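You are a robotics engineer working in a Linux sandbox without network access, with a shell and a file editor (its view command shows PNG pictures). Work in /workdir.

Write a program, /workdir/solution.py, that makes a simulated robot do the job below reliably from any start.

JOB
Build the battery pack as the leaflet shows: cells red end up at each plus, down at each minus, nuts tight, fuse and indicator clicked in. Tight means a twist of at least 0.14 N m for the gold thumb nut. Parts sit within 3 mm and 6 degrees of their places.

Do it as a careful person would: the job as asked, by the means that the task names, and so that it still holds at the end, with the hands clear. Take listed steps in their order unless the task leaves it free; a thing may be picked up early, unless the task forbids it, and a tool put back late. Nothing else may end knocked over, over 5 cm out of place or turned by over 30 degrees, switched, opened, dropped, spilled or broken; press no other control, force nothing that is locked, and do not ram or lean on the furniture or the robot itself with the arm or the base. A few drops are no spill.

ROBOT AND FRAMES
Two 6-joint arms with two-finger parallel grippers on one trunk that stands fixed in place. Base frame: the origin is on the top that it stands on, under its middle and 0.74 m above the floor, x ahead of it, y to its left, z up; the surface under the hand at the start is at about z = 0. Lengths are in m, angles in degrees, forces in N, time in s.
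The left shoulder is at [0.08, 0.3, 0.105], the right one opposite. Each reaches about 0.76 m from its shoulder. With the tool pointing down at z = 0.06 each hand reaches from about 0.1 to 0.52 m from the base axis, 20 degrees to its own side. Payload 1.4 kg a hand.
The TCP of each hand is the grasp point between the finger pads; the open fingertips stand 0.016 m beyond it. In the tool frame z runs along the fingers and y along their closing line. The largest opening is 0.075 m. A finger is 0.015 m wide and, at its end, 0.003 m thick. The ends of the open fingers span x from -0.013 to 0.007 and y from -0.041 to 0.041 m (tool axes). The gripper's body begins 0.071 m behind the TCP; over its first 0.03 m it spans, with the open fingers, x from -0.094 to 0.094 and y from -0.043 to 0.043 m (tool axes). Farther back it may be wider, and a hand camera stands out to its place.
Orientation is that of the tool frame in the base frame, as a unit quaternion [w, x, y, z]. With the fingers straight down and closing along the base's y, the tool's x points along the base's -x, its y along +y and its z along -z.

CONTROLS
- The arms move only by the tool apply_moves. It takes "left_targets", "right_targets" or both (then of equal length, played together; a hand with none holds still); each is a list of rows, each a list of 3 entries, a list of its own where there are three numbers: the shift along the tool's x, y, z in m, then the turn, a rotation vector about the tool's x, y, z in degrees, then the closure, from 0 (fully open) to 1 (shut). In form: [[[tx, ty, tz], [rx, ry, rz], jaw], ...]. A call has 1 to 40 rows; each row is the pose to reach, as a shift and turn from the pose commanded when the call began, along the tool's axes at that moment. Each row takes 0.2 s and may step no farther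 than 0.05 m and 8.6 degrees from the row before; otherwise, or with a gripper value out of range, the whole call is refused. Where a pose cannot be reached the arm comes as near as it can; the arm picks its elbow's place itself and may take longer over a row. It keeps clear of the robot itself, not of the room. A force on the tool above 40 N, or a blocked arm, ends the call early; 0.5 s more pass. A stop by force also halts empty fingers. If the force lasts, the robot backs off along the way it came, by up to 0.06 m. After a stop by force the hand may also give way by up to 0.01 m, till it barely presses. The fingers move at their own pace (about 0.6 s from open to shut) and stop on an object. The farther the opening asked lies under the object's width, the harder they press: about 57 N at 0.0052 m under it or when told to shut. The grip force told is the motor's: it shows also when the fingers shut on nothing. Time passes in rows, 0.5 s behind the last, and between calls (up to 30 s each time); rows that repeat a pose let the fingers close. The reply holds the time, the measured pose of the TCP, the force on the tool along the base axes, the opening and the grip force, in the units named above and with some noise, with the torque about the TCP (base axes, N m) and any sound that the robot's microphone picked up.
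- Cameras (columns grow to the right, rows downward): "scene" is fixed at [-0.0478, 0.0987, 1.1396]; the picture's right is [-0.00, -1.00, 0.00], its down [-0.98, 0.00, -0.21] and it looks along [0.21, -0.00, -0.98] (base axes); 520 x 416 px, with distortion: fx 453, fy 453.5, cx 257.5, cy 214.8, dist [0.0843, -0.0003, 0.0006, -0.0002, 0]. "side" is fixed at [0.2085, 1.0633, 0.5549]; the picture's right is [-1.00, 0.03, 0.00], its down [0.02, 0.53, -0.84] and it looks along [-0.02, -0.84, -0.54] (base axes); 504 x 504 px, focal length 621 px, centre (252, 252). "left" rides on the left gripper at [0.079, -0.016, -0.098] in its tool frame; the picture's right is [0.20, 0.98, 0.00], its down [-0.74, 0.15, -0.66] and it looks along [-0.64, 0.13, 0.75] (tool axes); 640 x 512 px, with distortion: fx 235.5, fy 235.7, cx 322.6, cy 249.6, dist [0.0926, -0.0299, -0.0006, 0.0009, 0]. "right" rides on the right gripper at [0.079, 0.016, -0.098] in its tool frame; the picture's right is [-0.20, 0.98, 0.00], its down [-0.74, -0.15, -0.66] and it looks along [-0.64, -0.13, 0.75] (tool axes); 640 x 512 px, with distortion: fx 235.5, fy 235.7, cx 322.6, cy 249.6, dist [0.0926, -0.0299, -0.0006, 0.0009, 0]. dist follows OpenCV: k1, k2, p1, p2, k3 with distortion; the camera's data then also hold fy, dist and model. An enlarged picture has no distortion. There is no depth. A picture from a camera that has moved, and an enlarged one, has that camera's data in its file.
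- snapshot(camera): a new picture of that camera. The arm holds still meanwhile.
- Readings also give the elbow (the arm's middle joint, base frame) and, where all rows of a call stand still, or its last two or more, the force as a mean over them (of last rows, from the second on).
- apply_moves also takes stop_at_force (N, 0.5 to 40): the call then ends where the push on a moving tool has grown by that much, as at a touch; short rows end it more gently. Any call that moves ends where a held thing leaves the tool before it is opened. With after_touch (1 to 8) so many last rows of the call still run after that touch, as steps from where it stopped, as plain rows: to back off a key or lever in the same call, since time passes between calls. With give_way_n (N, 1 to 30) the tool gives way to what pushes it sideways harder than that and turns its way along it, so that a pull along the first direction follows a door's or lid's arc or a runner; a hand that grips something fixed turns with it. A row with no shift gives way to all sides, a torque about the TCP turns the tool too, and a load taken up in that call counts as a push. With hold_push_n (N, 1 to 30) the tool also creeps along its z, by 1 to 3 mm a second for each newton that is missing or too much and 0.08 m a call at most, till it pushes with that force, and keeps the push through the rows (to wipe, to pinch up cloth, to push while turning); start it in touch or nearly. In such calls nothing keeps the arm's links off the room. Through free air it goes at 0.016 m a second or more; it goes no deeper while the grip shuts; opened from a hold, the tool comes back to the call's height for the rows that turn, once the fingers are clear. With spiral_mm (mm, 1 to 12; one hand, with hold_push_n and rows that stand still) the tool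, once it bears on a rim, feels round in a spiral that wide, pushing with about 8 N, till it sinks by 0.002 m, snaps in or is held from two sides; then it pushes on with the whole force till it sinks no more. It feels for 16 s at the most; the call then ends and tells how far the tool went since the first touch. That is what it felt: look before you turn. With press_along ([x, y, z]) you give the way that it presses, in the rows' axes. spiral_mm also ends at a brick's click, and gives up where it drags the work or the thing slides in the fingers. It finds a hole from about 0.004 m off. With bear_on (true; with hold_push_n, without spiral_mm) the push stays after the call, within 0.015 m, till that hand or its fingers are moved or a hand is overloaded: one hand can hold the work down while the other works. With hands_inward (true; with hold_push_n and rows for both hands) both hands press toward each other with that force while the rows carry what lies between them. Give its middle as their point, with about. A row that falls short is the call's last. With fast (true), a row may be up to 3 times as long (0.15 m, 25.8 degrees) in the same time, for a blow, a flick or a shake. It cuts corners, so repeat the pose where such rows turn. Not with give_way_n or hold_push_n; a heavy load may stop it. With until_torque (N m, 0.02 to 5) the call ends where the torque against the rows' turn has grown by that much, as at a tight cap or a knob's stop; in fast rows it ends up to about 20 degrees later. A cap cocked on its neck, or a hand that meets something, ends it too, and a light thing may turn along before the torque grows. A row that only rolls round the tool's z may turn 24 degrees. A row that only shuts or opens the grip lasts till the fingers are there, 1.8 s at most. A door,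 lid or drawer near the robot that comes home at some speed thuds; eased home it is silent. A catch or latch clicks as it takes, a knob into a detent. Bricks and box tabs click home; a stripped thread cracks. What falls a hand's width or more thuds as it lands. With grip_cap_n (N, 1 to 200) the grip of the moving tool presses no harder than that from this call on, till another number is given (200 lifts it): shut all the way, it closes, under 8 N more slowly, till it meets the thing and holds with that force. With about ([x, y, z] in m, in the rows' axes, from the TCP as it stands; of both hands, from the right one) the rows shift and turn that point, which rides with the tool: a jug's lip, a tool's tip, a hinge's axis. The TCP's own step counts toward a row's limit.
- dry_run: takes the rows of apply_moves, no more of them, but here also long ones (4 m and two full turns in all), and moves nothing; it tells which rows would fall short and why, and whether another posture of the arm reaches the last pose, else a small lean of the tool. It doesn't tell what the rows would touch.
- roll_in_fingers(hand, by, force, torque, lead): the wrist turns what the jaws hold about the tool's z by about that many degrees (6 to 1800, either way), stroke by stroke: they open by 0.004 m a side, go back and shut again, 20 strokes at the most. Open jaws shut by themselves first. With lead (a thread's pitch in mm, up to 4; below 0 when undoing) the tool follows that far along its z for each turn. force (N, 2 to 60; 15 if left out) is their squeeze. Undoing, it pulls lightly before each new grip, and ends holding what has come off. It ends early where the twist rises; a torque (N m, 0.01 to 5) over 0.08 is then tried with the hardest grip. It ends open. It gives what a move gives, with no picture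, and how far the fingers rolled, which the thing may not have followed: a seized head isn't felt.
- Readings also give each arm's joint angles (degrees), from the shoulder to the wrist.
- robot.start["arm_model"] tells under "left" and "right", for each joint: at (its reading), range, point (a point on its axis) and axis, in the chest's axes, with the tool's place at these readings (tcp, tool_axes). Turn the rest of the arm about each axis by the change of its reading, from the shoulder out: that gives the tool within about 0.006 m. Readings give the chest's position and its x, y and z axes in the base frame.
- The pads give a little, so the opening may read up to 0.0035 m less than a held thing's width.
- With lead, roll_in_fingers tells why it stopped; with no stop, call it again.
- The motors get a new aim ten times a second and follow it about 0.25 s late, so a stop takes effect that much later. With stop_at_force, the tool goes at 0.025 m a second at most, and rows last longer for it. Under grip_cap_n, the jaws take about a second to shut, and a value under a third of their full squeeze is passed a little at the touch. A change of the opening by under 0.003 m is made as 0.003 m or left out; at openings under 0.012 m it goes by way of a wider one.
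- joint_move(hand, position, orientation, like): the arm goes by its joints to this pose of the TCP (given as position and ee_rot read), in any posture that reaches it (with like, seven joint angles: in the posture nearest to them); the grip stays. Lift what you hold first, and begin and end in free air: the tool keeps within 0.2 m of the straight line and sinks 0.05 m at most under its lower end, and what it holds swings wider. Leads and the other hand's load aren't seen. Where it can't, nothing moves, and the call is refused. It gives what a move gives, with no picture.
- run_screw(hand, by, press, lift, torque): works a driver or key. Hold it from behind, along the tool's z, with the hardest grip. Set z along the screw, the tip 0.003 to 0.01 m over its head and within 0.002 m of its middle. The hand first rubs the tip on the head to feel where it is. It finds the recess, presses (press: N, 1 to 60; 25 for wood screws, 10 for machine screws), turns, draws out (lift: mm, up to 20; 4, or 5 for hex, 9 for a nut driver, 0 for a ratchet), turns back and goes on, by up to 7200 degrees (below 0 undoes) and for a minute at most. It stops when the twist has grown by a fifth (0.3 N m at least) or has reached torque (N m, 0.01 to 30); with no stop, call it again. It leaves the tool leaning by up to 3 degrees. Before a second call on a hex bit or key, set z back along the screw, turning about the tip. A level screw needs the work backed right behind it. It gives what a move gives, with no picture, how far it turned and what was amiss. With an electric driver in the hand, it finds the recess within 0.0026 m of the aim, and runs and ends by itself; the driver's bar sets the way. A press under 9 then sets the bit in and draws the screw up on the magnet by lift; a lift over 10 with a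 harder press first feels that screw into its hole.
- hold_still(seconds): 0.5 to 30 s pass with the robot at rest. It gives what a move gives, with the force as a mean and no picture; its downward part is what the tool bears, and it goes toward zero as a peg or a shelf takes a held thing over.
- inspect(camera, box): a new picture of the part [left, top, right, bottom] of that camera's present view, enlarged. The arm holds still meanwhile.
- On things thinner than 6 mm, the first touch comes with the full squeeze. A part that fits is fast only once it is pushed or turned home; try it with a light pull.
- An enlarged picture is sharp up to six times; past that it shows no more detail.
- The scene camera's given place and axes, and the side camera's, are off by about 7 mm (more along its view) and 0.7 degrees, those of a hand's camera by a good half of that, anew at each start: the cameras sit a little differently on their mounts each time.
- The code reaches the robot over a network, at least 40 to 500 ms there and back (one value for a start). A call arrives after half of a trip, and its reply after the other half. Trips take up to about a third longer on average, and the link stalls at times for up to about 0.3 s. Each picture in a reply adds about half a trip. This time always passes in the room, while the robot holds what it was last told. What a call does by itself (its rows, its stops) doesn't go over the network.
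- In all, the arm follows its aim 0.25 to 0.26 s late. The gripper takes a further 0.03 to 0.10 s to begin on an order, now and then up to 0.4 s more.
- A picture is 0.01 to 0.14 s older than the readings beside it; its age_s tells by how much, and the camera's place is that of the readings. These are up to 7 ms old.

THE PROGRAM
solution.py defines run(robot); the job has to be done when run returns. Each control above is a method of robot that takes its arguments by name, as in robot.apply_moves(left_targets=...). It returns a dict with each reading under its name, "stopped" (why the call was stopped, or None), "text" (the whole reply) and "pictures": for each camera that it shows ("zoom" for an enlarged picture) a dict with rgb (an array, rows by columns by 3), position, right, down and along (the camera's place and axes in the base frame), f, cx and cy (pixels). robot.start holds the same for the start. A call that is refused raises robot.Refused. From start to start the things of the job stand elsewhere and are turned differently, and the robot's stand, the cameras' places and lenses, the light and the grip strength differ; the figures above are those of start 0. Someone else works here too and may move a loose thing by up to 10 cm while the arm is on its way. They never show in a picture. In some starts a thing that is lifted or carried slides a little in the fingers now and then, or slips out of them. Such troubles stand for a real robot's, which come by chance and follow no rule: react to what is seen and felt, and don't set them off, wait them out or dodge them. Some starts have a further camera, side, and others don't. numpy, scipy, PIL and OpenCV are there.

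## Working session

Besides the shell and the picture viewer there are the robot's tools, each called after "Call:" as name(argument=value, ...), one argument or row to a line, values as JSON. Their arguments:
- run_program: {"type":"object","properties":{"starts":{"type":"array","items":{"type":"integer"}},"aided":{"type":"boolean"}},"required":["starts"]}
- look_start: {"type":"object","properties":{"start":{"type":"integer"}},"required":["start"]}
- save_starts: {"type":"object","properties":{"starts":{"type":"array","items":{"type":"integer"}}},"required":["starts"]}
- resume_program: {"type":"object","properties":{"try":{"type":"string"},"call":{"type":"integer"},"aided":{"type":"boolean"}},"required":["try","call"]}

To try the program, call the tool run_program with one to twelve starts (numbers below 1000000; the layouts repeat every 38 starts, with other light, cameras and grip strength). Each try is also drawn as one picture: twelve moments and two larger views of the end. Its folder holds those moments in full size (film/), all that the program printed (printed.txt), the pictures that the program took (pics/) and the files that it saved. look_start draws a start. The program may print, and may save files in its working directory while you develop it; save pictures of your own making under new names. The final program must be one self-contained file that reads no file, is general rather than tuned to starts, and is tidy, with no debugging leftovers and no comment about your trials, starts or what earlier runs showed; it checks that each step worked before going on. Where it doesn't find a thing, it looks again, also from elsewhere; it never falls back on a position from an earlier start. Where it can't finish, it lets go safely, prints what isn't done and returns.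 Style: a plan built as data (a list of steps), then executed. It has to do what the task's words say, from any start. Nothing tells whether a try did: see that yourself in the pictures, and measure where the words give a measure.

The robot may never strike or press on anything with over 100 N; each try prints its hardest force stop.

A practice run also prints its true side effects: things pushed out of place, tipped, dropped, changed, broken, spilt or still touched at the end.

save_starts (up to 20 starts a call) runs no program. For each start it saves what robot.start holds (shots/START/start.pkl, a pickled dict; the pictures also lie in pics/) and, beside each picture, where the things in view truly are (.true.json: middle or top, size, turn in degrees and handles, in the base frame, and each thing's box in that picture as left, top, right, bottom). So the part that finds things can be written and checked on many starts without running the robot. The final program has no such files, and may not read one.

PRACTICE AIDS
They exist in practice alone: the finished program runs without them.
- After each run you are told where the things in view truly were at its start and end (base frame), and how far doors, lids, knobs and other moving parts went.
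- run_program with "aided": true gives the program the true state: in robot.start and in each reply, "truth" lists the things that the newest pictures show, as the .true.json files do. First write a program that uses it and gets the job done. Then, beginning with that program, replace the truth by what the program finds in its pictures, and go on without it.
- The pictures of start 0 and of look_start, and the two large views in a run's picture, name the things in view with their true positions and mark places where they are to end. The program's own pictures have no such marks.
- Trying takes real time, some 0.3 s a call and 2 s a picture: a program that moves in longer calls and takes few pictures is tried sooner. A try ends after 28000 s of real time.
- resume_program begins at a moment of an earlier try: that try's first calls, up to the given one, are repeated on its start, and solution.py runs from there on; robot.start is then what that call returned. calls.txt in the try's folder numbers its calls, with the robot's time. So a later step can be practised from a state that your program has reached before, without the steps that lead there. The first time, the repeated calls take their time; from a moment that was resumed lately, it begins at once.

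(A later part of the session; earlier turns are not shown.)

```bash
cd /workdir; sed -n 446,700p runs/041_start19/log.txt | grep -v -E "find |creep| pack " | cut -c1-200 | head -130
```

```text
c901 t1450 STEP 11 fuse clicked in real 1688
c904 t1453   found ['fuse'] missing []
c904 t1453   plan fuse [ 70.15 139.28   5.13] R-40@18 1.6 1s
c907 t1458    !! balk right 7 [ 87.74  20.33  87.27  44.43 120.73  53.4 ] [132.37 147.89 115.71]
c907 t1458 >>> fuse clicked in: the robot itself is in the right arm's way
c911 t1465   plan fuse [ 70.15 139.28   5.13] L+0@13 2.1 1s
c915 t1473     look l fus 0.99/57 d0.9 a0.1
c919 t1477     look l fus 0.99/57 d0.8 a0.3
c923 t1483     gripped w 24.9 F 56
c925 t1486     look l fus 0.98/59 d0.6 a1.2
c925 t1486   plan fuse [ 70.37 143.57  35.51] L-2@12 1.7 0s
c928 t1492     look l fus 0.81/60 d0.3 a0.5
c929 t1492     look l fus 0.92/35 d0.1 a0.2; bas 0.97/347 d1.3 a0.2; bri 0.99/234 d0.4 a0.1; nut 0.92/60 d0.1 a0.0
c936 t1500     look l fus 0.85/47 d0.1 a0.1; bas 0.74/327 d0.5 a0.1; bri 0.98/257 d0.2 a0.0; nut 0.00/0 d0.0 a0.0
c936 t1500     doubt 13.9 0.40 F [1.3 0.5 0.1]
c939 t1507     look r fus 0.60/13 d0.0 a0.0; bas 0.88/360 d1.1 a0.2; bri 0.97/194 d0.1 a0.0; nut 0.82/64 d0.1 a0.0
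c940 t1507     look r fus 0.64/24 d0.0 a0.0; bas 0.88/183 d0.1 a0.1; bri 0.99/247 d0.2 a0.1; nut 1.00/10 d0.0 a0.0
c951 t1522     look r fus 0.69/13 d0.0 a0.0; bas 0.92/174 d0.1 a0.0; bri 0.99/233 d0.2 a0.0; nut 0.00/0 d0.0 a0.0
c951 t1522     seen 7.4 0.30 F [0.1 0.3 5.7]
c954 t1526     look l fus 0.83/46 d0.1 a0.1; bas 0.94/249 d0.4 a0.1; bri 0.98/256 d0.2 a0.0; nut 0.00/0 d0.0 a0.0
c954 t1526     doubt 13.7 0.38 F [-0.8  0.8 -1. ]
c962 t1536     look r fus 0.00/0 d0.0 a0.0; bas 0.88/181 d0.0 a0.0; bri 0.98/234 d0.1 a0.0; nut 0.00/0 d0.0 a0.0
c962 t1536     seen 7.1 0.66 F [0.7 1.1 4.9]
c966 t1542     look l fus 0.85/46 d0.1 a0.0; bas 0.80/279 d0.2 a0.0; bri 0.98/257 d0.2 a0.0; nut 0.00/0 d0.0 a0.0
c966 t1542     doubt 14.7 0.38 F [ 0.1  0.5 -0.8]
c979 t1557     look r fus 0.72/14 d0.0 a0.0; bas 0.87/178 d0.1 a0.0; bri 0.99/236 d0.2 a0.0; nut 0.00/0 d0.0 a0.0
c979 t1557     seen 7.5 0.32 F [-0.1 -0.1  5.5]
c983 t1563     look l fus 0.91/49 d0.3 a0.7; bas 0.97/240 d0.9 a0.1; bri 0.98/247 d0.3 a0.1; nut 0.00/0 d0.0 a0.0
c983 t1563     doubt 10.9 0.35 F [ 0.1 -0.7  1.1]
c1001 t1584     look r fus 0.64/11 d0.0 a0.0; bas 0.88/176 d0.1 a0.0; bri 0.99/237 d0.1 a0.0; nut 0.00/0 d0.0 a0.0
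c1001 t1584     seen 7.5 1.13 F [-0.5 -0.4  6.6]
c1005 t1590     look l fus 0.83/46 d0.0 a0.1; bas 0.80/253 d0.2 a0.0; bri 0.99/266 d0.2 a0.1; nut 0.00/0 d0.0 a0.0
c1005 t1590     doubt 13.8 0.35 F [1.2 0.  0.7]
c1022 t1610     look r fus 0.66/11 d0.0 a0.0; bas 0.88/185 d0.0 a0.0; bri 0.99/237 d0.1 a0.0; nut 0.00/0 d0.0 a0.0
c1022 t1610     seen 7.3 0.36 F [0.3 0.  6.5]
c1026 t1616     look l fus 0.83/46 d0.0 a0.1; bas 0.94/230 d0.4 a0.0; bri 0.99/256 d0.3 a0.1; nut 0.00/0 d0.0 a0.0
c1026 t1616     doubt 14.8 0.35 F [ 0.9 -1.   0.1]
c1037 t1629     look r fus 0.63/10 d0.0 a0.0; bas 0.92/188 d0.0 a0.0; bri 0.99/232 d0.1 a0.0; nut 0.00/0 d0.0 a0.0
c1037 t1629     seen 7.7 1.74 F [-0.7  0.2  3.9]
c1041 t1635     look l fus 0.83/45 d0.0 a0.0; bas 0.92/240 d0.3 a0.0; bri 0.99/258 d0.2 a0.0; nut 0.00/0 d0.0 a0.0
c1041 t1635     doubt 14.3 0.34 F [ 0.6 -0.2 -0.2]
c1052 t1648     look r fus 0.67/12 d0.0 a0.0; bas 0.86/185 d0.0 a0.0; bri 0.98/250 d0.0 a0.0; nut 0.00/0 d0.0 a0.0
c1052 t1648     seen 8.4 1.48 F [0.4 1.6 5.9]
c1056 t1653     look l fus 0.83/46 d0.0 a0.0; bas 0.79/291 d0.4 a0.1; bri 0.99/257 d0.1 a0.0; nut 0.00/0 d0.0 a0.0
c1056 t1653     doubt 13.2 0.33 F [ 1.1 -0.5  0.3]
c1067 t1666     look r fus 0.73/11 d0.0 a0.0; bas 0.87/186 d0.0 a0.0; bri 0.99/236 d0.0 a0.0; nut 0.00/0 d0.0 a0.0
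c1067 t1666     seen 7.1 1.44 F [-0.4  1.6  4.9]
c1068 t1670 >>> fuse clicked in: the fuse does not go in
c1071 t1674   plan fuse [194.49  27.65  97.05] L-3@12 2.2 0s
c1076 t1681     look l fus 0.86/77 d0.9 a1.8
c1077 t1681     look l fus 0.98/33 d0.1 a0.1; bas 0.94/363 d0.3 a0.0; bri 0.99/238 d0.2 a0.0; nut 0.88/61 d0.2 a0.1
c1082 t1688     look l fus 0.88/47 d0.1 a0.1; bas 0.82/291 d0.1 a0.0; bri 0.98/257 d0.2 a0.0; nut 0.00/0 d0.0 a0.0
c1082 t1688     doubt 14.6 0.30 F [-0.4 -0.1  0. ]
c1085 t1694     look r fus 0.71/28 d2.3 a0.4; bas 0.90/499 d0.9 a0.2; bri 0.99/218 d0.1 a0.0; nut 0.81/52 d0.1 a0.0
c1086 t1694     look r fus 0.71/37 d1.0 a0.3; bas 0.72/46 d0.0 a0.0; bri 0.99/261 d0.2 a0.0; nut 0.00/0 d0.0 a0.0
c1098 t1709     look r fus 0.90/25 d0.3 a0.1; bas 0.70/46 d0.0 a0.0; bri 0.99/236 d0.1 a0.0; nut 0.00/0 d0.0 a0.0
c1098 t1709     seen 6.3 0.24 F [ 0.3 -0.4  7. ]
c1102 t1715     look l fus 0.83/46 d0.0 a0.1; bas 0.86/274 d0.3 a0.0; bri 0.99/258 d0.2 a0.0; nut 0.00/0 d0.0 a0.0
c1102 t1715     doubt 13.2 0.23 F [ 0.3 -1.1  0.5]
c1110 t1725     look r fus 0.93/24 d0.0 a0.0; bas 0.64/50 d0.0 a0.0; bri 0.99/237 d0.1 a0.0; nut 0.00/0 d0.0 a0.0
c1110 t1725     seen 6.2 0.26 F [ 0.2 -0.5  5.2]
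c1114 t1730     look l fus 0.83/46 d0.0 a0.1; bas 0.82/285 d0.4 a0.1; bri 0.99/254 d0.2 a0.0; nut 0.00/0 d0.0 a0.0
c1114 t1730     doubt 15.1 0.24 F [-0.1  0.7 -0.1]
c1123 t1741     look r fus 0.93/24 d0.0 a0.0; bas 0.63/52 d0.0 a0.0; bri 0.99/237 d0.1 a0.0; nut 0.00/0 d0.0 a0.0
c1123 t1741     seen 6.4 0.59 F [-1.2  0.   5. ]
c1127 t1746     look l fus 0.84/46 d0.0 a0.1; bas 0.95/232 d0.3 a0.1; bri 0.99/259 d0.2 a0.0; nut 0.00/0 d0.0 a0.0
c1127 t1746     doubt 15.6 0.24 F [-0.4  0.6  0.2]
c1137 t1758     look r fus 0.91/23 d0.0 a0.0; bas 0.67/49 d0.0 a0.0; bri 0.99/239 d0.1 a0.0; nut 0.00/0 d0.0 a0.0
c1137 t1758     seen 6.4 0.23 F [-0.4 -0.3  5.4]
c1141 t1765     look l fus 0.82/46 d0.0 a0.1; bas 0.93/246 d0.5 a0.1; bri 0.99/257 d0.2 a0.1; nut 0.00/0 d0.0 a0.0
c1141 t1765     doubt 13.9 0.23 F [ 0.   0.1 -0.7]
c1151 t1777     look r fus 0.92/25 d0.3 a0.1; bas 0.60/59 d0.0 a0.0; bri 1.00/240 d0.0 a0.0; nut 0.00/0 d0.0 a0.0
c1151 t1777     seen 6.3 0.70 F [0.4 0.3 4.7]
c1153 t1780     look l fus 0.83/46 d0.0 a0.1; bas 0.79/284 d0.1 a0.0; bri 0.99/259 d0.1 a0.0; nut 0.00/0 d0.0 a0.0
c1153 t1780     doubt 14.8 0.22 F [ 0.2 -0.8  0.2]
c1163 t1793     look r fus 0.91/23 d0.0 a0.0; bas 0.54/59 d0.0 a0.0; bri 0.99/244 d0.1 a0.0; nut 0.00/0 d0.0 a0.0
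c1163 t1793     seen 6.5 0.26 F [0.  0.1 6. ]
c1167 t1798     look l fus 0.83/46 d0.0 a0.1; bas 0.95/232 d0.4 a0.1; bri 0.98/259 d0.2 a0.1; nut 0.00/0 d0.0 a0.0
c1167 t1798     doubt 14.3 0.23 F [ 1.1 -0.7  0.7]
c1179 t1813     look r fus 0.85/26 d0.1 a0.1; bas 0.68/52 d0.0 a0.0; bri 0.99/238 d0.1 a0.0; nut 0.00/0 d0.0 a0.0
c1179 t1813     seen 7.4 2.03 F [-0.5  1.1  5.6]
c1183 t1819     look l fus 0.85/46 d0.0 a0.1; bas 0.92/228 d0.2 a0.0; bri 0.99/258 d0.2 a0.0; nut 0.00/0 d0.0 a0.0
c1183 t1819     doubt 15.6 0.22 F [ 1.3 -0.5  1.5]
c1197 t1837     look r fus 0.84/27 d0.3 a0.1; bas 0.60/43 d0.0 a0.0; bri 0.99/270 d0.0 a0.0; nut 0.00/0 d0.0 a0.0
c1197 t1837     seen 7.4 2.78 F [ 2.7 -0.7  6.1]
c1198 t1840 >>> fuse clicked in: the fuse does not go in
c1201 t1844   plan fuse [195.73  25.67  95.15] L-2@13 1.5 0s
c1206 t1850     look l fus 0.80/60 d0.0 a0.1
c1207 t1850     look l fus 0.88/34 d0.0 a0.0; bas 0.88/394 d0.2 a0.1; bri 0.98/240 d0.2 a0.1; nut 0.91/62 d0.1 a0.0
c1214 t1858     look l fus 0.84/46 d0.0 a0.1; bas 0.94/229 d0.4 a0.1; bri 0.99/256 d0.2 a0.1; nut 0.00/0 d0.0 a0.0
c1214 t1858     doubt 15.6 0.22 F [-0.5  1.  -0.5]
```

```bash
cd /workdir; cat src/e_arm.py; cat dev/tail.py
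```

```text
import contextlib
import itertools
import re

from d_belief import *

# -------------------------------------------------------------------- arms

ROW_SHIFT, ROW_TURN, ROWS_PER_CALL = 0.045, 8.2, 40
BAR = 7
LINK_RADII = [0.042, 0.036, 0.034]
STIFFNESS = np.array([80, 80, 80, 10, 10, 10])


class Trouble(Exception):
    """A step did not go as it should."""


class Slipped(Trouble):
    """What the fingers held has left them."""


class Arm(Linkage):
    limbs_at = limbs_shape = None

    def __init__(self, robot, belief, side):
        start = robot.start
        super().__init__(belief, Chain(start["arm_model"][side], np.array(start["chest position"])))
        self.robot, self.side = robot, side
        self.camera = Body(belief, CAMERA_MOUNTS[side], spread_of(4.0, 0.45), self)
        self.held, self.grip = None, None
        self.trim = np.zeros(6)
        self.barred = []
        self.read(start)
        self.aim, self.aim_known = self.chain.tool(self.q), False
        self.jaw = float(np.clip(1 - self.width / FULL_OPENING, 0, 1))

    def read(self, reply):
        w, x, y, z = reply[self.side + "_ee_rot"]
        T = pose(reply[self.side + "_position"], Rotation.from_quat([x, y, z, w]).as_matrix())
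        self.moved_to(self.chain.solve(T))
        self.width = reply[self.side + "_gripper_width"]
        self.force = np.array(reply[self.side + "_force"], float)
        self.torque = np.array(reply[self.side + "_torque"], float)
        self.reply = reply

    @property
    def opening(self):
        return int(round(self.width / MM))

    def grip_now(self):
        """The grip on the held part, as it was last seen."""
        return Grip(inv(self.held.T), self.grip.width, self.grip.depth, self.grip.cost, self.grip.rough)

    def limbs(self):
        """The upper arm, forearm and wrist as a shape in the base frame."""
        if self.limbs_at is not self.q:
            joints = self.posture(self.q)[0]
            ball = np.vstack([ring(0, 0, 0, 1, 6), ring(0, 0, 0.8, 0.6, 3), ring(0, 0, -0.8, 0.6, 3, 60)])
            self.limbs_at, self.limbs_shape = self.q, Shape(
                Solid(np.vstack([a + r * ball, b + r * ball]) / MM, "none") for a, b, r in zip(joints, joints[1:], LINK_RADII))
        return self.limbs_shape

    def rows(self, aims):
        back = inv(self.aim)
        return [[D[:3, 3].tolist(), np.degrees(vec_of(D[:3, :3])).tolist(), self.jaw] for D in (back @ T for T in aims)]

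    def spaced(self, aims, stretch):
        """The aims, with more between any that are farther apart than a row may step."""
        spaced = [self.aim]
        for aim in aims:
            far, turn = gap(spaced[-1], aim)
            count = int(max(far / 0.049, turn / 8.5) / stretch) + 1
            spaced += [blend(spaced[-1], aim, k / count) for k in range(1, count)] + [aim]
        return spaced[1:]

    def follow(self, aims, **options):
        """Command the motors through poses, one a row."""
        aims = self.spaced(aims, 3 if options.get("fast") else 1)
        while aims:
            count = 1
            while count < min(len(aims), ROWS_PER_CALL) and gap(self.aim, aims[count])[1] < 150:
                count += 1
            reply = self.robot.apply_moves(**{self.side + "_targets": self.rows(aims[:count])}, **options)
            self.read(reply)
            self.aim, aims = aims[count - 1], aims[count:]
            short = [text for key, text in reply.items() if "out of reach" in key]
            if short:
                self.barred.append(self.q)
            if reply["stopped"] or short:
                self.aim, self.aim_known = self.chain.tool(self.q + self.trim * bool(short)), False
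                why = reply["stopped"] or short[0]
                raise (Slipped if "left the tool" in why else Trouble)(f"the {self.side} arm was stopped: {why}")

    def balks_at(self, aims):
        """The readings, away from here, at which the robot would fall short of the aims."""
        aims = aims[::-1 - len(aims) // ROWS_PER_CALL][::-1]
        aims = list(itertools.takewhile(lambda T: gap(self.aim, T)[1] < 170, aims))
        short = aims and re.search(r"short: row ([\d, ]+)", self.robot.dry_run(**{self.side + "_targets": self.rows(aims)})["text"])
        readings = [self.chain.solve(aims[int(row) - 1]) for row in re.findall(r"\d+", short.group(1) if short else "")]
        return [q for q in readings if np.abs(q - self.q).max() > BAR]

    def take_aim(self):
        """In free air: make sure of the pose that the motors aim at, if the robot lets the arm go there."""
        if not self.aim_known:
            limits = self.chain.limits
            T = self.chain.tool(np.clip(self.q, limits[:, 0] + 1, limits[:, 1] - 1))
            x, y, z, w = Rotation.from_matrix(T[:3, :3]).as_quat()
            with contextlib.suppress(self.robot.Refused):
                self.read(self.robot.joint_move(hand=self.side, position=T[:3, 3].tolist(), orientation=[w, x, y, z],
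                                                like=self.reply[self.side + "_joint angles"]))
                self.aim, self.aim_known, self.trim = T, True, np.zeros(6)

    def aim_for(self, T):
        limits = self.chain.limits
        return self.chain.tool(np.clip(self.readings_for(T) + self.trim, limits[:, 0] + 0.3, limits[:, 1] - 0.3))

    def line(self, aim, step):
        far, turn = gap(self.aim, aim)
        count = max(math.ceil(far / step), math.ceil(turn / min(ROW_TURN, 400 * step + 1)), 1)
        return [blend(self.aim, aim, (k + 1) / count) for k in range(count)]

    def glide(self, T, step=0.012):
        """Move the tool straight to the true pose T, by that step a row."""
        self.follow(self.line(self.aim_for(T), step))

    def miss(self, T, points):
        """How far points that ride with the tool are from where they would be at T, mostly sideways."""
        return float(np.linalg.norm((carry(self.pose, points) - carry(T, points)) * [1, 1, 0.6], axis=1).max())

    def settle(self, T, points=((0, 0, 0.01),), within=0.0005, tries=5):
        """Lean on the joints' friction till the tool is at T."""
        for _ in range(tries):
            if self.miss(T, points) < within:
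                break
            self.trim = np.clip(self.trim + 0.8 * (self.readings_for(T) - self.q), -2.5, 2.5)
            self.glide(T)
        return self.miss(T, points)

    def steer(self, here, T):
        """Go on to T, making up for how far the tool is from where it should be now."""
        self.trim = np.clip(self.trim + 0.7 * (self.readings_for(here) - self.q), -2.5, 2.5)
        self.glide(T, 0.003)

    def lean(self, q, point, force):
        """How far beyond the readings q the soft joints must aim for a point of the tool to press straight down with a force."""
        places = self.chain.tool(np.vstack([q, q + 1e-3 * np.eye(6)]))[:, :3] @ np.r_[point, 1]
        return np.degrees((places[1:] - places[0]) / math.radians(1e-3) @ (-force * Z) / STIFFNESS)

    def bear_down(self, T, point, force):
        aim = self.chain.tool(self.readings_for(T) + self.lean(self.q, point, force))
        self.follow(self.line(aim, 0.004) + [aim])

    def set_jaws(self, opening, **options):
        self.jaw = float(np.clip(1 - opening / FULL_OPENING, 0, 1))
        self.follow([self.aim], **options)

    def rest(self, seconds=0.5):
        self.read(self.robot.hold_still(seconds=seconds))
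# ---- development logging (not part of the final program)
import pickle,time,sys,traceback,builtins
np.set_printoptions(precision=2,suppress=True,linewidth=200)
_log=open('log.txt','w'); _R=[None]; _T0=time.time()
def log(*a): builtins.print('c%d t%.0f'%((_R[0].n,_R[0].t) if _R[0] else (0,0)),*a,file=_log,flush=True)
def print(*a):
    log('>>>',*a)
    if not str(a[0]).startswith('done'): builtins.print(*a)
KINDS=[BASE,CELL,SPACER,BRIDGE,NUT,FUSE,INDICATOR,LEAFLET,TRAY,HOLDER,REST]
class Count:
    def __init__(s,robot,n=0): s._r=robot; s.n=n; s.start=robot.start; s.Refused=robot.Refused; s.t=0
    def __getattr__(s,k):
        f=getattr(s._r,k)
        def g(**a):
            r=f(**a); s.n+=1; s.t=r.get('t',s.t)
            odd={} if k=='dry_run' else {k:v for k,v in r.items() if not k.startswith(('left_','right_','chest','t','pictures','left joints','right joints','stopped','zoom')) and 'times; it' not in k and 'so far' not in k}
            if odd or r.get('stopped'): log('   !!',k,odd,r.get('stopped'))
            return r
        return g
def save(obj,robot,path):
    class P(pickle.Pickler):
        def persistent_id(_,o):
            if o is robot: return 'robot'
            for i,k in enumerate(KINDS):
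                if o is k: return ('k',i)
                if o is k.shape: return ('s',i)
            if isinstance(o,type) and globals().get(o.__name__) is o: return ('c',o.__name__)
    P(open(path,'wb')).dump((obj,robot.n))
def load(path,robot):
    class P(pickle.Unpickler):
        def persistent_load(_,p): return robot if p=='robot' else globals()[p[1]] if p[0]=='c' else KINDS[p[1]] if p[0]=='k' else KINDS[p[1]].shape
    obj,robot.n=P(open(path,'rb')).load(); return obj
def _draw(view,shape,T,others,im,col=(0,255,0)):
    if im is None: im=np.ascontiguousarray(view.rgb[:,:,::-1])
    p=outlines(view,shape,T,others,spacing=6)[0]
    if len(p):
      for u,v in view.pixels(carry(T,p)): cv2.circle(im,(int(round(u*8)),int(round(v*8))),6,col,-1,cv2.LINE_AA,3)
    return im
_look=Hands.look
def look(s,arm,things,points=None,*more):
    e=s.eyes; side=arm.side; m=e.measure; out=[]; st={}
    def measure(v,th,d):
        before=inv(e.cameras[side].pose)@th.pose; f=m(v,th,d); now=inv(e.cameras[side].pose)@th.pose; st['v']=v; st[th]=f
        c=th.shape.middle; dd=(carry(now,c)-carry(before,c))*1000
        if th in things[:2] or th is things[-1] or f.count>=25 and (th.kind is BRIDGE or f.score<.6): out.append('%s %.2f/%d d%.1f a%.1f'%(th.kind.name[:3],f.score,f.count,np.linalg.norm(dd),gap(now,before)[1]))
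        return f
    e.measure=measure
    try: r=_look(s,arm,things,points,*more)
    finally: del e.measure
    im=None; n=s.bench.robot.n
    for th in things: im=_draw(st['v'],th.shape,inv(e.cameras[side].pose)@th.pose,e.hiders_for(side,[th]),im)
    cv2.imwrite('v%04d.jpg'%n,im); log('    look',side[0],'; '.join(out))
    return r
Hands.look=look
_efit=Eyes.fit
def efit(s,view,thing,extra,riders=()):
    fit=_efit(s,view,thing,extra,riders); frame=s.relation(view,thing)
    if riders and fit.score<.8: log('      pack %.2f/%d off %.1f'%(fit.score,fit.count,gap(frame.T,fit.T)[0]*1000))
    if fit.count>=25 and fit.score<0.6 and not riders:
        v=copy.copy(view); v.smooth=None; v.rgb=cv2.imencode('.png',view.rgb)[1]; v.arms=v.spots=None
        hid=[([x.corners for x in sh.solids],T,g) for sh,T,g in s.hiders_for(view.name,[thing])]
        pickle.dump((v.__dict__,thing.kind.name,frame.T,s.belief.spread(frame)+extra,hid,fit.score),open('m%04d_%s.pkl'%(s.robot.n,thing.kind.name[:3]),'wb'))
    return fit
Eyes.fit=efit
def _name(h):
    T=h.grip.T; return '%s%+d@%d'%(h.arm.side[0].upper(),round(math.degrees(math.atan2(-T[0,2]-T[1,2],-T[2,2]))),(T@[0,0,.012,1])[0 if h.grip.width==.03 else 2]*1000)
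_chain=Planner.chain
def chain(s,*a):
    t=time.time(); c=_chain(s,*a); log('  plan',s.kind.name,s.thing.pose[:3,3]*1000,_name(c[0])+''.join(('~' if g.in_air else '_')+_name(t) for g,t in zip(c[1:-1:2],c[2::2])),'%.1f %.0fs'%(s.total,time.time()-t)); return c
Planner.chain=chain
Seating.note=lambda s,tag,h,x: log('   ',tag,'%.1f %.2f'%(h*1000,x*1000),'F',s.arm.force)
Screwing.note=lambda s,a,tw: log('    stroke %d h %.2f'%(a,s.height()*1000),np.array(tw),s.arm.side[0],'tilt %.0f'%angle(s.grasp[:3,2],-Z))
def _fnote(s,kind,clue,found):
    if found: log('  find',kind.name,clue[0],found[0].view.name,' '.join('%.2f@%.2f,%.2f'%(x.merit,*(x.view.pose@x.fit.T)[:2,3]) for x in found[:4]))
Finder.note=_fnote
_search=Finder.search
def search(s,views):
    new=_search(s,views); v=views[-1]; v.pose=s.eyes.cameras[v.name].pose; im=np.ascontiguousarray(v.rgb[:,:,::-1])
    for th in s.bench.things: im=_draw(v,th.shape,inv(v.pose)@th.pose,s.hiders(v,th),im)
    cv2.imwrite('f%04d.jpg'%s.bench.robot.n,im); log('  found',[t.kind.name for t in new],'missing',[k.name for k in s.missing()]); return new
Finder.search=search
_balk=Arm.balks_at
def balk(s,aims):
    r=_balk(s,aims)
    if r: log('   !! balk',s.side,len(r),r[0],s.chain.tool(r[0])[:3,3]*1000)
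    return r
Arm.balks_at=balk
_cf=Eyes.check_fingers
def cf(s,arm):
    r=_cf(s,arm); log('    fingers',arm.side,r,offset(CAMERA_MOUNTS[arm.side],arm.camera.T)*([1000]*3+[57.3]*3)); return r
Eyes.check_fingers=cf
_grasp=Hands.grasp
def grasp(s,hold,thing,*a):
    _grasp(s,hold,thing,*a); log('    gripped w %.1f F %.0f'%(hold.arm.width*1000,hold.arm.reply[hold.arm.side+'_grip_force']))
Hands.grasp=grasp
_carry=Job.carry_out
def carry_out(s,step):
    k=[x.text for x in make_plan()].index(step.text); log('STEP',k,step.text,'real %.0f'%(time.time()-_T0))
    if s.mapped: save(s,s.robot,'s%d_%d.pkl'%(k,s.robot.n))
    _carry(s,step)
Job.carry_out=carry_out
_run=run
def run(robot):
    robot=_R[0]=Count(robot)
    try: _run(robot)
    except Exception: log(traceback.format_exc()); raise
    log('END real %.0f'%(time.time()-_T0)); builtins.print('END calls',robot.n,'t',robot.t,'real %.0f'%(time.time()-_T0))
def resume(path,first,last=99):
    def go(robot):
        robot=_R[0]=Count(robot); job=load(path,robot); job.bench.clutter=job.bench.clutter
        try:
            for step in make_plan()[first:last]: job.carry_out(step); log('>>> done',step.text)
            job.clear_hands()
        except Exception: log(traceback.format_exc()); raise
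    return go
```

```bash
cd /workdir; cat dev/mont.py; R=runs/041_start19; python3 dev/mont.py view/m.png 3 0.8 $R/v0925.jpg $R/v0928.jpg $R/v0936.jpg $R/v0940.jpg $R/v0951.jpg $R/v1085.jpg; sed -n 972,1065p runs/041_start19/log.txt | grep -v -E "find | pack " | cut -c1-170 | tail -50; sed -n '/^def fuse/,/^def /p' src/c_parts.py; grep -n -i "fuse" src/c_parts.py
```

```text
import sys,cv2,numpy as np
def mont(ims,cols,out,scale=1):
    ims=[cv2.imread(i) if isinstance(i,str) else i for i in ims]
    ims=[cv2.resize(i,None,fx=scale,fy=scale,interpolation=cv2.INTER_AREA if scale<1 else cv2.INTER_CUBIC) for i in ims]
    h=max(i.shape[0] for i in ims);w=max(i.shape[1] for i in ims)
    rows=(len(ims)+cols-1)//cols
    s=np.zeros((h*rows,w*cols,3),np.uint8)
    for k,i in enumerate(ims): s[k//cols*h:k//cols*h+i.shape[0],k%cols*w:k%cols*w+i.shape[1]]=i
    cv2.imwrite(out,s)
if __name__=='__main__':
    mont(sys.argv[4:],int(sys.argv[2]),sys.argv[1],float(sys.argv[3]))
c1567 t2308     creep 7.8 0.94 F [ 1.8 -0.8  1.7]
c1568 t2309     creep 7.9 1.09 F [ 0.2 -1.1  2.4]
c1569 t2310     creep 7.9 0.99 F [ 1.1 -0.8 -0.3]
c1570 t2312     creep 7.8 0.90 F [-0.3 -0.3  0.9]
c1571 t2313     creep 7.9 0.90 F [-0.3 -0.4  1.8]
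c1572 t2314     creep 7.8 0.85 F [ 0.1 -0.2  2.5]
c1573 t2315     creep 7.7 0.82 F [-0.8  1.7 -0.4]
c1574 t2316     creep 7.6 0.77 F [ 0.  -0.4  2.9]
c1575 t2317     creep 7.7 0.81 F [-1.1  0.9  1.2]
c1576 t2318     creep 7.1 0.65 F [-2.5  1.6  1.2]
c1577 t2319     creep 6.6 0.43 F [-1.  -0.7  4. ]
c1578 t2321     creep 6.2 0.37 F [1.  1.  7.8]
c1580 t2322     look r fus 0.83/14 d0.0 a0.0; bas 0.90/108 d0.0 a0.0; bri 0.99/221 d0.1 a0.0; nut 0.00/0 d0.0 a0.0
c1580 t2322     seen 6.2 0.44 F [ 1.3 -0.3  6.3]
c1584 t2328     look l fus 0.83/46 d0.0 a0.0; bas 0.91/231 d0.3 a0.0; bri 0.99/258 d0.2 a0.0; nut 0.00/0 d0.0 a0.0
c1584 t2328     doubt 14.4 0.19 F [-0.3 -0.2  0.8]
c1585 t2330     creep 12.4 2.01 F [-0.2 -0.2  0.6]
c1586 t2331     creep 9.7 1.84 F [ 0.3 -0.6 -0.7]
c1587 t2332     creep 7.8 1.06 F [0.6 0.9 0. ]
c1588 t2333     creep 7.7 1.11 F [ 1.4 -0.9  3.1]
c1589 t2335     creep 7.6 1.41 F [ 0.8 -1.1  5.2]
c1590 t2336     creep 7.5 1.29 F [0.9 0.  5.2]
c1591 t2337     creep 7.4 1.29 F [1.8 0.5 6.8]
c1593 t2338     look r fus 0.76/16 d0.0 a0.0; bas 0.91/106 d0.0 a0.0; bri 0.98/237 d0.1 a0.0; nut 0.00/0 d0.0 a0.0
c1593 t2338     seen 7.5 1.14 F [0.2 0.7 4.4]
c1597 t2344     look l fus 0.83/46 d0.0 a0.0; bas 0.95/238 d0.6 a0.1; bri 0.98/255 d0.3 a0.1; nut 0.00/0 d0.0 a0.0
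c1597 t2344     doubt 14.3 0.19 F [-1.1  0.4 -1.1]
c1598 t2346     creep 12.4 3.34 F [ 0.  -0.8 -0.2]
c1599 t2347     creep 9.0 0.30 F [0.2 0.4 0.5]
c1600 t2348     creep 8.1 0.59 F [0.3 0.8 0. ]
c1601 t2350     creep 8.1 0.57 F [-1.1  0.5  1.6]
c1602 t2351     creep 7.9 0.39 F [ 0.6 -1.7  1.2]
c1603 t2352     creep 7.5 0.10 F [-0.6  0.3  2.4]
c1604 t2353     creep 6.7 0.15 F [ 0.5 -0.7  3.4]
c1605 t2354     creep 6.3 0.21 F [ 0.7 -1.1  7.3]
c1606 t2355     creep 5.8 0.13 F [ 1.2 -0.4  7. ]
c1608 t2356     look r fus 0.82/14 d0.0 a0.0; bas 0.90/112 d0.1 a0.0; bri 0.98/220 d0.2 a0.0; nut 0.00/0 d0.0 a0.0
c1608 t2356     seen 5.4 0.64 F [0.5 1.1 4.8]
c1609 t2359     press 0.1 6.00 F [0.4 1.4 7. ]
c1610 t2360     press 0.3 10.00 F [-1.2  1.4  9.2]
c1611 t2362     press 1.8 13.00 F [-0.6 -0.1  9.7]
c1612 t2363    !! apply_moves {'heard': 'snap'} None
c1612 t2363     press 6.1 16.00 F [ 0.5  0.2 15.5]
c1616 t2369     look r fus 0.88/42 d0.6 a0.1; bas 0.88/116 d0.0 a0.0; bri 0.99/234 d0.1 a0.0; nut 0.00/0 d0.0 a0.0
c1616 t2369     home -0.1 0.35 F [ 0.2  0.8 -1.2]
c1616 t2369 >>> done: fuse clicked in
c1616 t2369 STEP 12 indicator clicked in real 3337
c1621 t2378   found ['indicator'] missing []
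c1621 t2378   plan indicator [145.85 207.76  -1.29] L+30@14_L+0@13 7.0 1s
c1624 t2382     look l ind 1.00/226 d0.4 a0.3
def fuse_kind():
    solids = [block(0, 0, FUSE_PINS, 21.5, 23.8, 8.4, "orange"), block(0, 0, 21.5, 24, 25.6, 9.5, "orange")]
    solids += [Solid(np.vstack([oblong(x, 0, FUSE_PINS, 5, 1.8), oblong(x, 0, 0.8, 5, 1.8), oblong(x, 0, 0, 3.4, 0.9)]),
                     "any") for x in (-6, 6)]
    grips = [pinch((0, 0, 15), 90, sign * tilt, 24.5, abs(tilt) / 45, 6 if tilt < 30 else -0.5 if sign < 0 else 0.5)
             for tilt in (0, 20, 40, 47, 55, 62, 70, 80, 90, 100, 112, 125) for sign in (1, -1) if tilt or sign > 0]
    return Kind("fuse", Shape(solids), 180, grips, [(X, 88), (Y, 90), (X, 180)])


def indicator_kind():
12:FUSE_X, FUSE_PINS, INDICATOR_X, INDICATOR_PLUG = -36.0, 7.0, 30.0, 6.0
103:    marks += [Mark(oblong(FUSE_X + dx, 0, top - 0.8, 6.4, 2.1), "dark") for dx in (-6, 6)]
118:def fuse_kind():
119:    solids = [block(0, 0, FUSE_PINS, 21.5, 23.8, 8.4, "orange"), block(0, 0, 21.5, 24, 25.6, 9.5, "orange")]
120:    solids += [Solid(np.vstack([oblong(x, 0, FUSE_PINS, 5, 1.8), oblong(x, 0, 0.8, 5, 1.8), oblong(x, 0, 0, 3.4, 0.9)]),
124:    return Kind("fuse", Shape(solids), 180, grips, [(X, 88), (Y, 90), (X, 180)])
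153:HOLDER = Kind("fuse holder", Shape([block(0, 0, 0, 10, 96, 32, "dark", 2)]), 180)
156:NUT, FUSE, INDICATOR = nut_kind(), fuse_kind(), indicator_kind()
```

View /workdir/view/m.png

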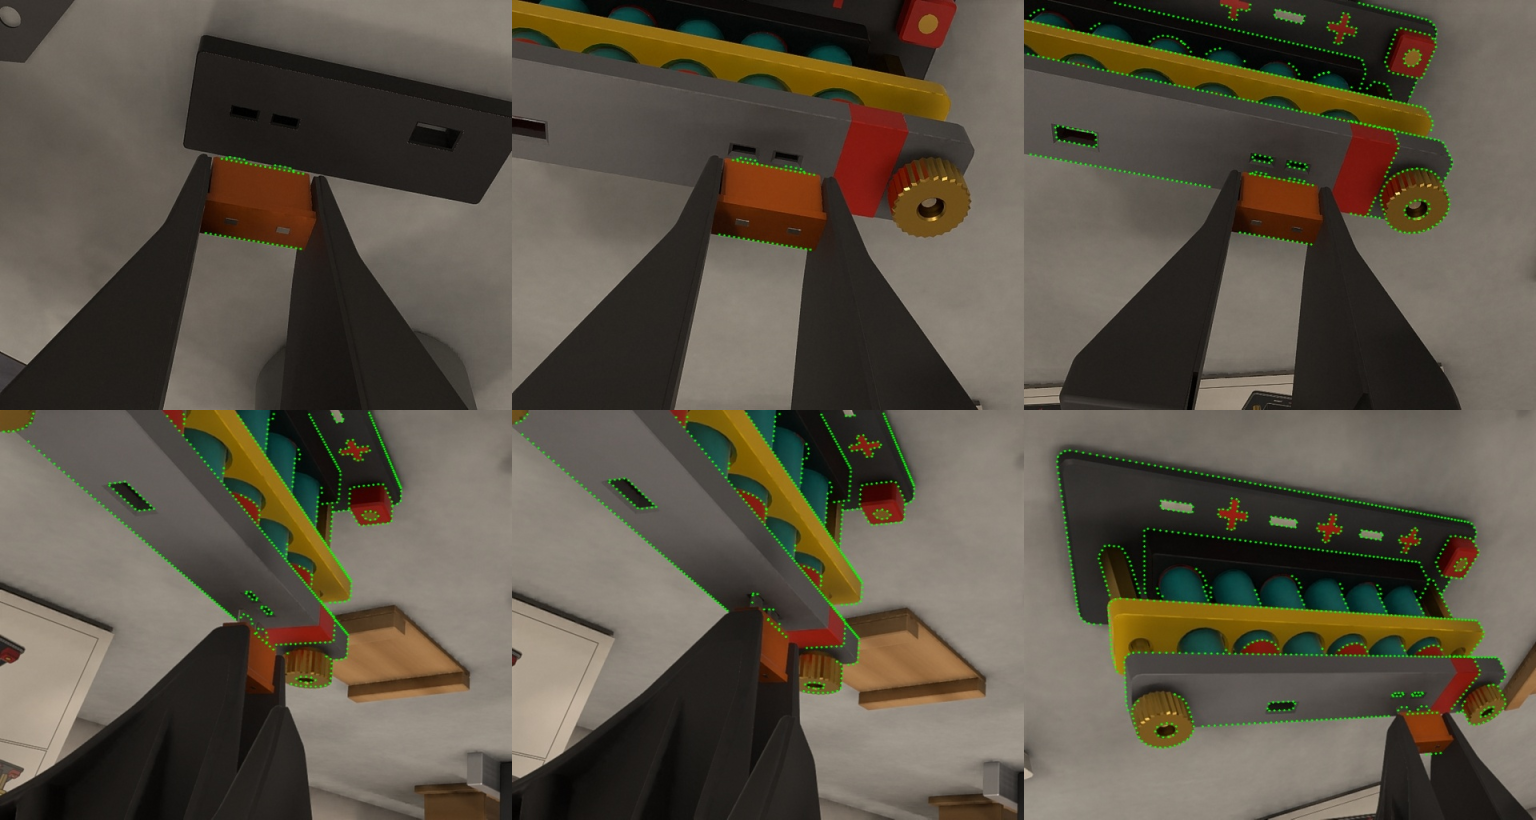

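```bash
cd /workdir; for d in runs/03[4-9]_start* runs/04*_start*; do [ -f $d/log.txt ] || continue; awk -v D=$d '/STEP 11/{f=1} /STEP 12/{f=0} f&&/plan fuse/{p=$(NF-2)} f&&/ seen /{s=s" "$4"/"$5"/"$NF} f&&/ press /{q=q" "$4} END{if(p) print D,p,"| seen",substr(s,1,200),"| press",q}' $d/log.txt; done | cut -c1-330
```

```text
runs/036_start0 R+63@16 | seen  5.7/1.66/] 5.8/0.91/2.8] 6.3/1.69/3.6] 5.3/1.11/2.8] 2.0/0.54/0.5] | press  0.5 2.2 6.7 11.2 1.5 1.8 2.4 3.8
runs/037_start22 R+55@16 | seen  4.7/1.08/4.8] 6.4/0.96/4.2] 5.6/1.08/3.8] 4.9/0.45/3.5] | press  1.0 2.9 6.4 1.0 3.0 5.2 9.1
runs/038_start6 L+46@16 | seen  5.0/0.43/5.1] | press  0.4 2.0 4.6 9.5
runs/040_start10 L+47@15 | seen  5.6/0.67/4.7] | press  0.6 2.3 4.8 9.2
runs/041_start19 L-2@13 | seen  7.4/0.30/5.7] 7.1/0.66/4.9] 7.5/0.32/5.5] 7.5/1.13/6.6] 7.3/0.36/6.5] 7.7/1.74/3.9] 8.4/1.48/5.9] 7.1/1.44/4.9] 6.3/0.24/] 6.2/0.26/5.2] 6.4/0.59/] 6.4/0.23/5.4] 6.3/0.70/4.7] 6.5/0.26/] 7.4/2.03/5.6 | press  0.1 0.3 1.8 6.1
runs/041_start24 L+0@12 | seen  5.3/0.64/7.9] | press  -0.0 0.3 2.1 6.0
runs/041_start25 L+53@18 | seen  5.4/0.25/4.7] | press  0.2 1.2 3.8 8.6
runs/041_start3 L+70@15 | seen  4.9/1.91/5.2] | press  3.2 4.1 5.0 7.4 13.1
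runs/041_start30 L+61@17 | seen  5.7/0.84/4.3] 5.9/0.41/4.4] 5.7/0.11/3.1] 5.8/1.14/4.5] 5.7/0.80/4.9] 6.1/1.08/] 6.1/1.13/3.1] 6.5/1.83/3.5] 5.8/1.29/5.8] 5.8/0.28/4.5] 5.6/0.72/3.7] 6.2/0.93/2.7] 5.7/0.76/4.6] 5.6/0.59/3.4] 5.3/0. | press  0.8 1.8 4.7 9.1
runs/041_start31 L+48@17 | seen  5.3/1.83/4.1] | press  0.8 2.2 4.7 8.2
```

```bash
cd /workdir; cat src/g_eyes.py
```

```text
import itertools

from f_bench import *

# ------------------------------------------------------------------ looking

FINEST = 5000.0
GOOD_FIT, SURE_FIT, FINE_FIT = 0.6, 0.7, 0.8
ABOVE_FINGERS = 240
LARGE = 0.05
BOX_CORNERS = np.array(list(itertools.product((-0.5, 0.5), repeat=3)))


def corners_of(things):
    return np.vstack([carry(thing.pose, thing.shape.corners) for thing in things])


def joined(thing, riders):
    """The shape of a thing together with the parts that are fitted to it."""
    return Shape(thing.shape.solids + [Solid(carry(inv(thing.pose) @ rider.pose, solid.corners) / MM, solid.cue)
                                       for rider in riders for solid in rider.shape.solids], thing.shape.marks)


def tempered(fit, shape):
    """A fit with the trust taken out that small errors of the shape and the lens don't allow."""
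    ray = carry(fit.T, shape.middle)
    ray_own = fit.T[:3, :3].T @ unit(ray)
    floor = spread_of(0.1, 0.06 + 0.006 / shape.radius)
    floor[:3, :3] += np.outer(ray_own, ray_own) * (np.linalg.norm(ray) * 0.00008 / shape.radius) ** 2
    A = adjoint(pose(shape.middle))
    keep = np.linalg.inv(np.eye(6) + fit.information @ A @ floor @ A.T)
    information = keep @ fit.information
    return Fit(fit.T, (information + information.T) / 2, keep @ fit.pull, fit.score, fit.count)


class Eyes:
    """Takes pictures and tells the belief what they show."""

    def __init__(self, bench):
        self.bench, self.robot, self.belief = bench, bench.robot, bench.belief
        self.cameras = {arm.side: arm.camera for arm in bench.arms}
        self.lenses = {name: View(picture) for name, picture in self.robot.start["pictures"].items()}
        for name, view in self.lenses.items():
            if name not in self.cameras:
                self.cameras[name] = Body(self.belief, view.told, spread_of((7, 7, 12), 0.7))

    def picture(self, name, box=None):
        if box is None:
            view = View(self.robot.snapshot(camera=name)["pictures"][name])
        else:
            view = View(self.robot.inspect(camera=name, box=box)["pictures"]["zoom"])
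        for arm in self.bench.arms:
            if arm.side == name:
                arm.moved_to(arm.chain.solve(view.told @ inv(CAMERA_MOUNTS[name])))
        view.name, view.pose = name, self.cameras[name].pose
        return view

    def panorama(self, name, tiles=3):
        """All that a camera sees, pieced together from enlarged pictures."""
        size = self.lenses[name].size
        span = size / tiles + 6
        corners = np.array(list(itertools.product(np.linspace(0, 1, tiles), repeat=2))) * (size - 1 - span)
        views = [self.picture(name, [int(v) for v in np.r_[corner, corner + span]]) for corner in corners]
        f = views[len(views) // 2].f[0]
        low = np.min([-view.c / view.f * f for view in views], 0)
        high = np.max([(view.size - view.c) / view.f * f for view in views], 0)
        width, height = (high - low).astype(int)
        total, weight = np.zeros((height, width, 3), np.float32), np.zeros((height, width, 1), np.float32)
        for view in views:
            warp = np.c_[np.diag(f / view.f), -view.c * f / view.f - low]
            share = cv2.distanceTransform(np.pad(np.ones(view.size[::-1] - 2, np.uint8), 1), cv2.DIST_C, 3)
            share = cv2.warpAffine(share, warp, (width, height))[..., None]
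            total += cv2.warpAffine(view.rgb, warp, (width, height), borderMode=cv2.BORDER_REPLICATE) * share
            weight += share
        x, y, z, position = views[-1].told[:3].T
        whole = View({"rgb": np.where(weight > 0, total / np.maximum(weight, 1e-6), 128).astype(np.uint8), "position": position,
                      "right": x, "down": y, "along": z, "f": f, "cx": -low[0], "cy": -low[1]})
        whole.name, whole.pose = name, self.cameras[name].pose
        return whole

    def close_up(self, name, points, margin=0.008):
        """A picture of the part of a camera's view that holds the points."""
        lens = self.lenses[name]
        local = carry(inv(self.cameras[name].pose), points)
        uv = np.clip(lens.pixels(local), 0, lens.size - 1)
        per_metre = lens.f[0] / max(np.median(local[:, 2]), 0.05)
        share = ((np.ptp(uv, axis=0) + 2 * margin * per_metre) / lens.size).max()
        size = lens.size * max(share, per_metre / FINEST, 1 / 6)
        if share > 0.9:
            return self.picture(name)
        corner = np.clip((uv.min(0) + uv.max(0) - size) / 2, 0, lens.size - 1 - size)
        return self.picture(name, [int(v) for v in np.r_[corner, corner + size]])

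    def arm_hiders(self, arms, seer=None):
        found = []
        for arm in arms:
            hand = hand_shape(arm.side, arm.opening)
            if arm.side == seer:
                found.append((Shape(hand.solids[:8]), arm.pose, 0.0015))
            else:
                found += [(hand, arm.pose, 0.0015), (arm.limbs(), pose(), 0.0)]
        return found

    def hiders(self, things, arms, seer=None):
        """What may stand between a camera and things: shapes with their poses and margins."""
        return [(other.shape, other.pose, 0.0012) for other in self.bench.things
                if other not in things and gap(other.pose, things[0].pose)[0] < 0.3] + self.arm_hiders(arms, seer)

    def hiders_for(self, name, things):
        back = inv(self.cameras[name].pose)
        return [(shape, back @ T, grow) for shape, T, grow in self.hiders(things, self.bench.arms, name)]

    def relation(self, view, thing):
        return self.cameras[view.name].frame().inverse() @ thing.frame()

    def fit(self, view, thing, doubt, riders=()):
        frame, shape = self.relation(view, thing), joined(thing, riders)
        return tempered(fit_shape(view, shape, frame.T, self.belief.spread(frame) + doubt,
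                                  self.hiders_for(view.name, [thing, *riders])), shape)

    def learn(self, view, thing, fit):
        self.belief.learn(lambda: self.relation(view, thing), fit)
        view.pose = self.cameras[view.name].pose

    def measure(self, view, thing, doubts):
        """Find a thing in a picture; if it isn't where it was, allow in turn for the doubts about it."""
        best = None
        for k, doubt in enumerate(doubts):
            fit = self.fit(view, thing, doubt)
            if best is None or fit.score > best[0].score + 0.04:
                best = (fit, k)
            if fit.score > FINE_FIT:
                break
        fit, k = best
        if fit.score >= GOOD_FIT and fit.count >= 25:
            for doubt in doubts if fit.score > FINE_FIT else doubts[:k + 1]:
                if self.belief.surprise(self.relation(view, thing), fit) > 4.5:
                    thing.loosen(doubt)
            self.learn(view, thing, fit)
        return fit

    def follow_pack(self, view, little, more):
        """If the pack as a whole has gone by more than a little, learn roughly where to."""
        base, *riders = self.bench.pack()
        near = self.fit(view, base, little, riders)
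        if near.score < FINE_FIT:
            far = self.fit(view, base, more, riders)
            if far.count >= 100 and far.score > max(near.score + 0.1, SURE_FIT):
                base.loosen(more)
                self.learn(view, base, Fit(far.T, far.information / 20, far.pull / 20))

    def check_fingers(self, arm):
        """Find where a hand's camera sits, from the fingers in its picture; True if they were seen well."""
        hand = hand_shape(arm.side, arm.opening)
        view = self.close_up(arm.side, carry(arm.pose, [[0, -0.055, -0.012], [0, 0.055, -0.012], [0, 0, 0.02]]))
        tips = Shape(hand.solids[:4] + [block(-20, 0, -70, -36, 90, 140, "none")])

        def relation():
            return arm.camera.frame().inverse() @ arm.frame()

        fit = fit_shape(view, tips, relation().T, self.belief.spread(relation()))
        if fit.score > SURE_FIT:
            self.belief.learn(relation, tempered(fit, Shape(hand.solids[:2])))
        return fit.score > SURE_FIT

    def vantage(self, arm, things, unlike=()):
        """Readings from which an arm's camera sees things well, and from another side than the places unlike."""
        bench, lens, other = self.bench, self.lenses[arm.side], self.bench.other(arm)
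        points = corners_of(things)
        middle = (points.min(0) + points.max(0)) / 2
        q = bench.rng.uniform([-100, -45, 50, 0, 45, -110], [100, 55, 140, 84, 135, 110], (40000, 6))
        tools = arm.posture(q)[1]
        cameras = tools @ arm.camera.T
        local = spread_over(inv(cameras), middle + np.ptp(points, axis=0) * BOX_CORNERS)
        uv = lens.pixels(local.reshape(-1, 3)).reshape(len(q), -1, 2)
        rays = cameras[:, :3, 3] - middle
        far = np.linalg.norm(rays, axis=1)
        merit = np.log(np.minimum(far, 0.2) / np.maximum(far, 0.2)) - np.abs(q - arm.q).max(1) / 400 - np.abs(rays[:, 2] / far - 0.65)
        for place in unlike:
            merit += np.log(np.minimum(np.linalg.norm(np.cross(rays, unit(place - middle)), axis=1) / far, 0.9))
        useful = ((local[..., 2].min(1) > 0.06) & lens.within(uv, 25).all(1) & (uv[..., 1].max(1) < ABOVE_FINGERS)
                  & (tools[:, 2, 3] > 0.11) & (arm.chain.room(q) > 4))
        order = np.flatnonzero(useful)[np.argsort(-merit[useful])][:240]
        order = order[bench.own_room(arm, q[order], arm.opening) > 0.022] if len(order) else order
        best = (-np.inf, None)
        for k in order[:40]:
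            if merit[k] < best[0]:
                break
            shares = []
            for thing in things:
                T = inv(cameras[k]) @ thing.pose
                hiders = [(shape, inv(cameras[k]) @ where, grow) for shape, where, grow in self.hiders([thing], [other])]
                shares.append(len(outlines(lens, thing.shape, T, hiders, 1.0)[0]) / max(len(outlines(lens, thing.shape, T, (), 1.0)[0]), 1))
            best = max(best, (merit[k] + 1.5 * np.log(min(shares) + 1e-3), k), key=lambda option: option[0])
        if best[1] is None:
            raise Trouble(f"the {arm.side} hand's camera has no view of the {things[0].kind.name}")
        return q[best[1]]
```

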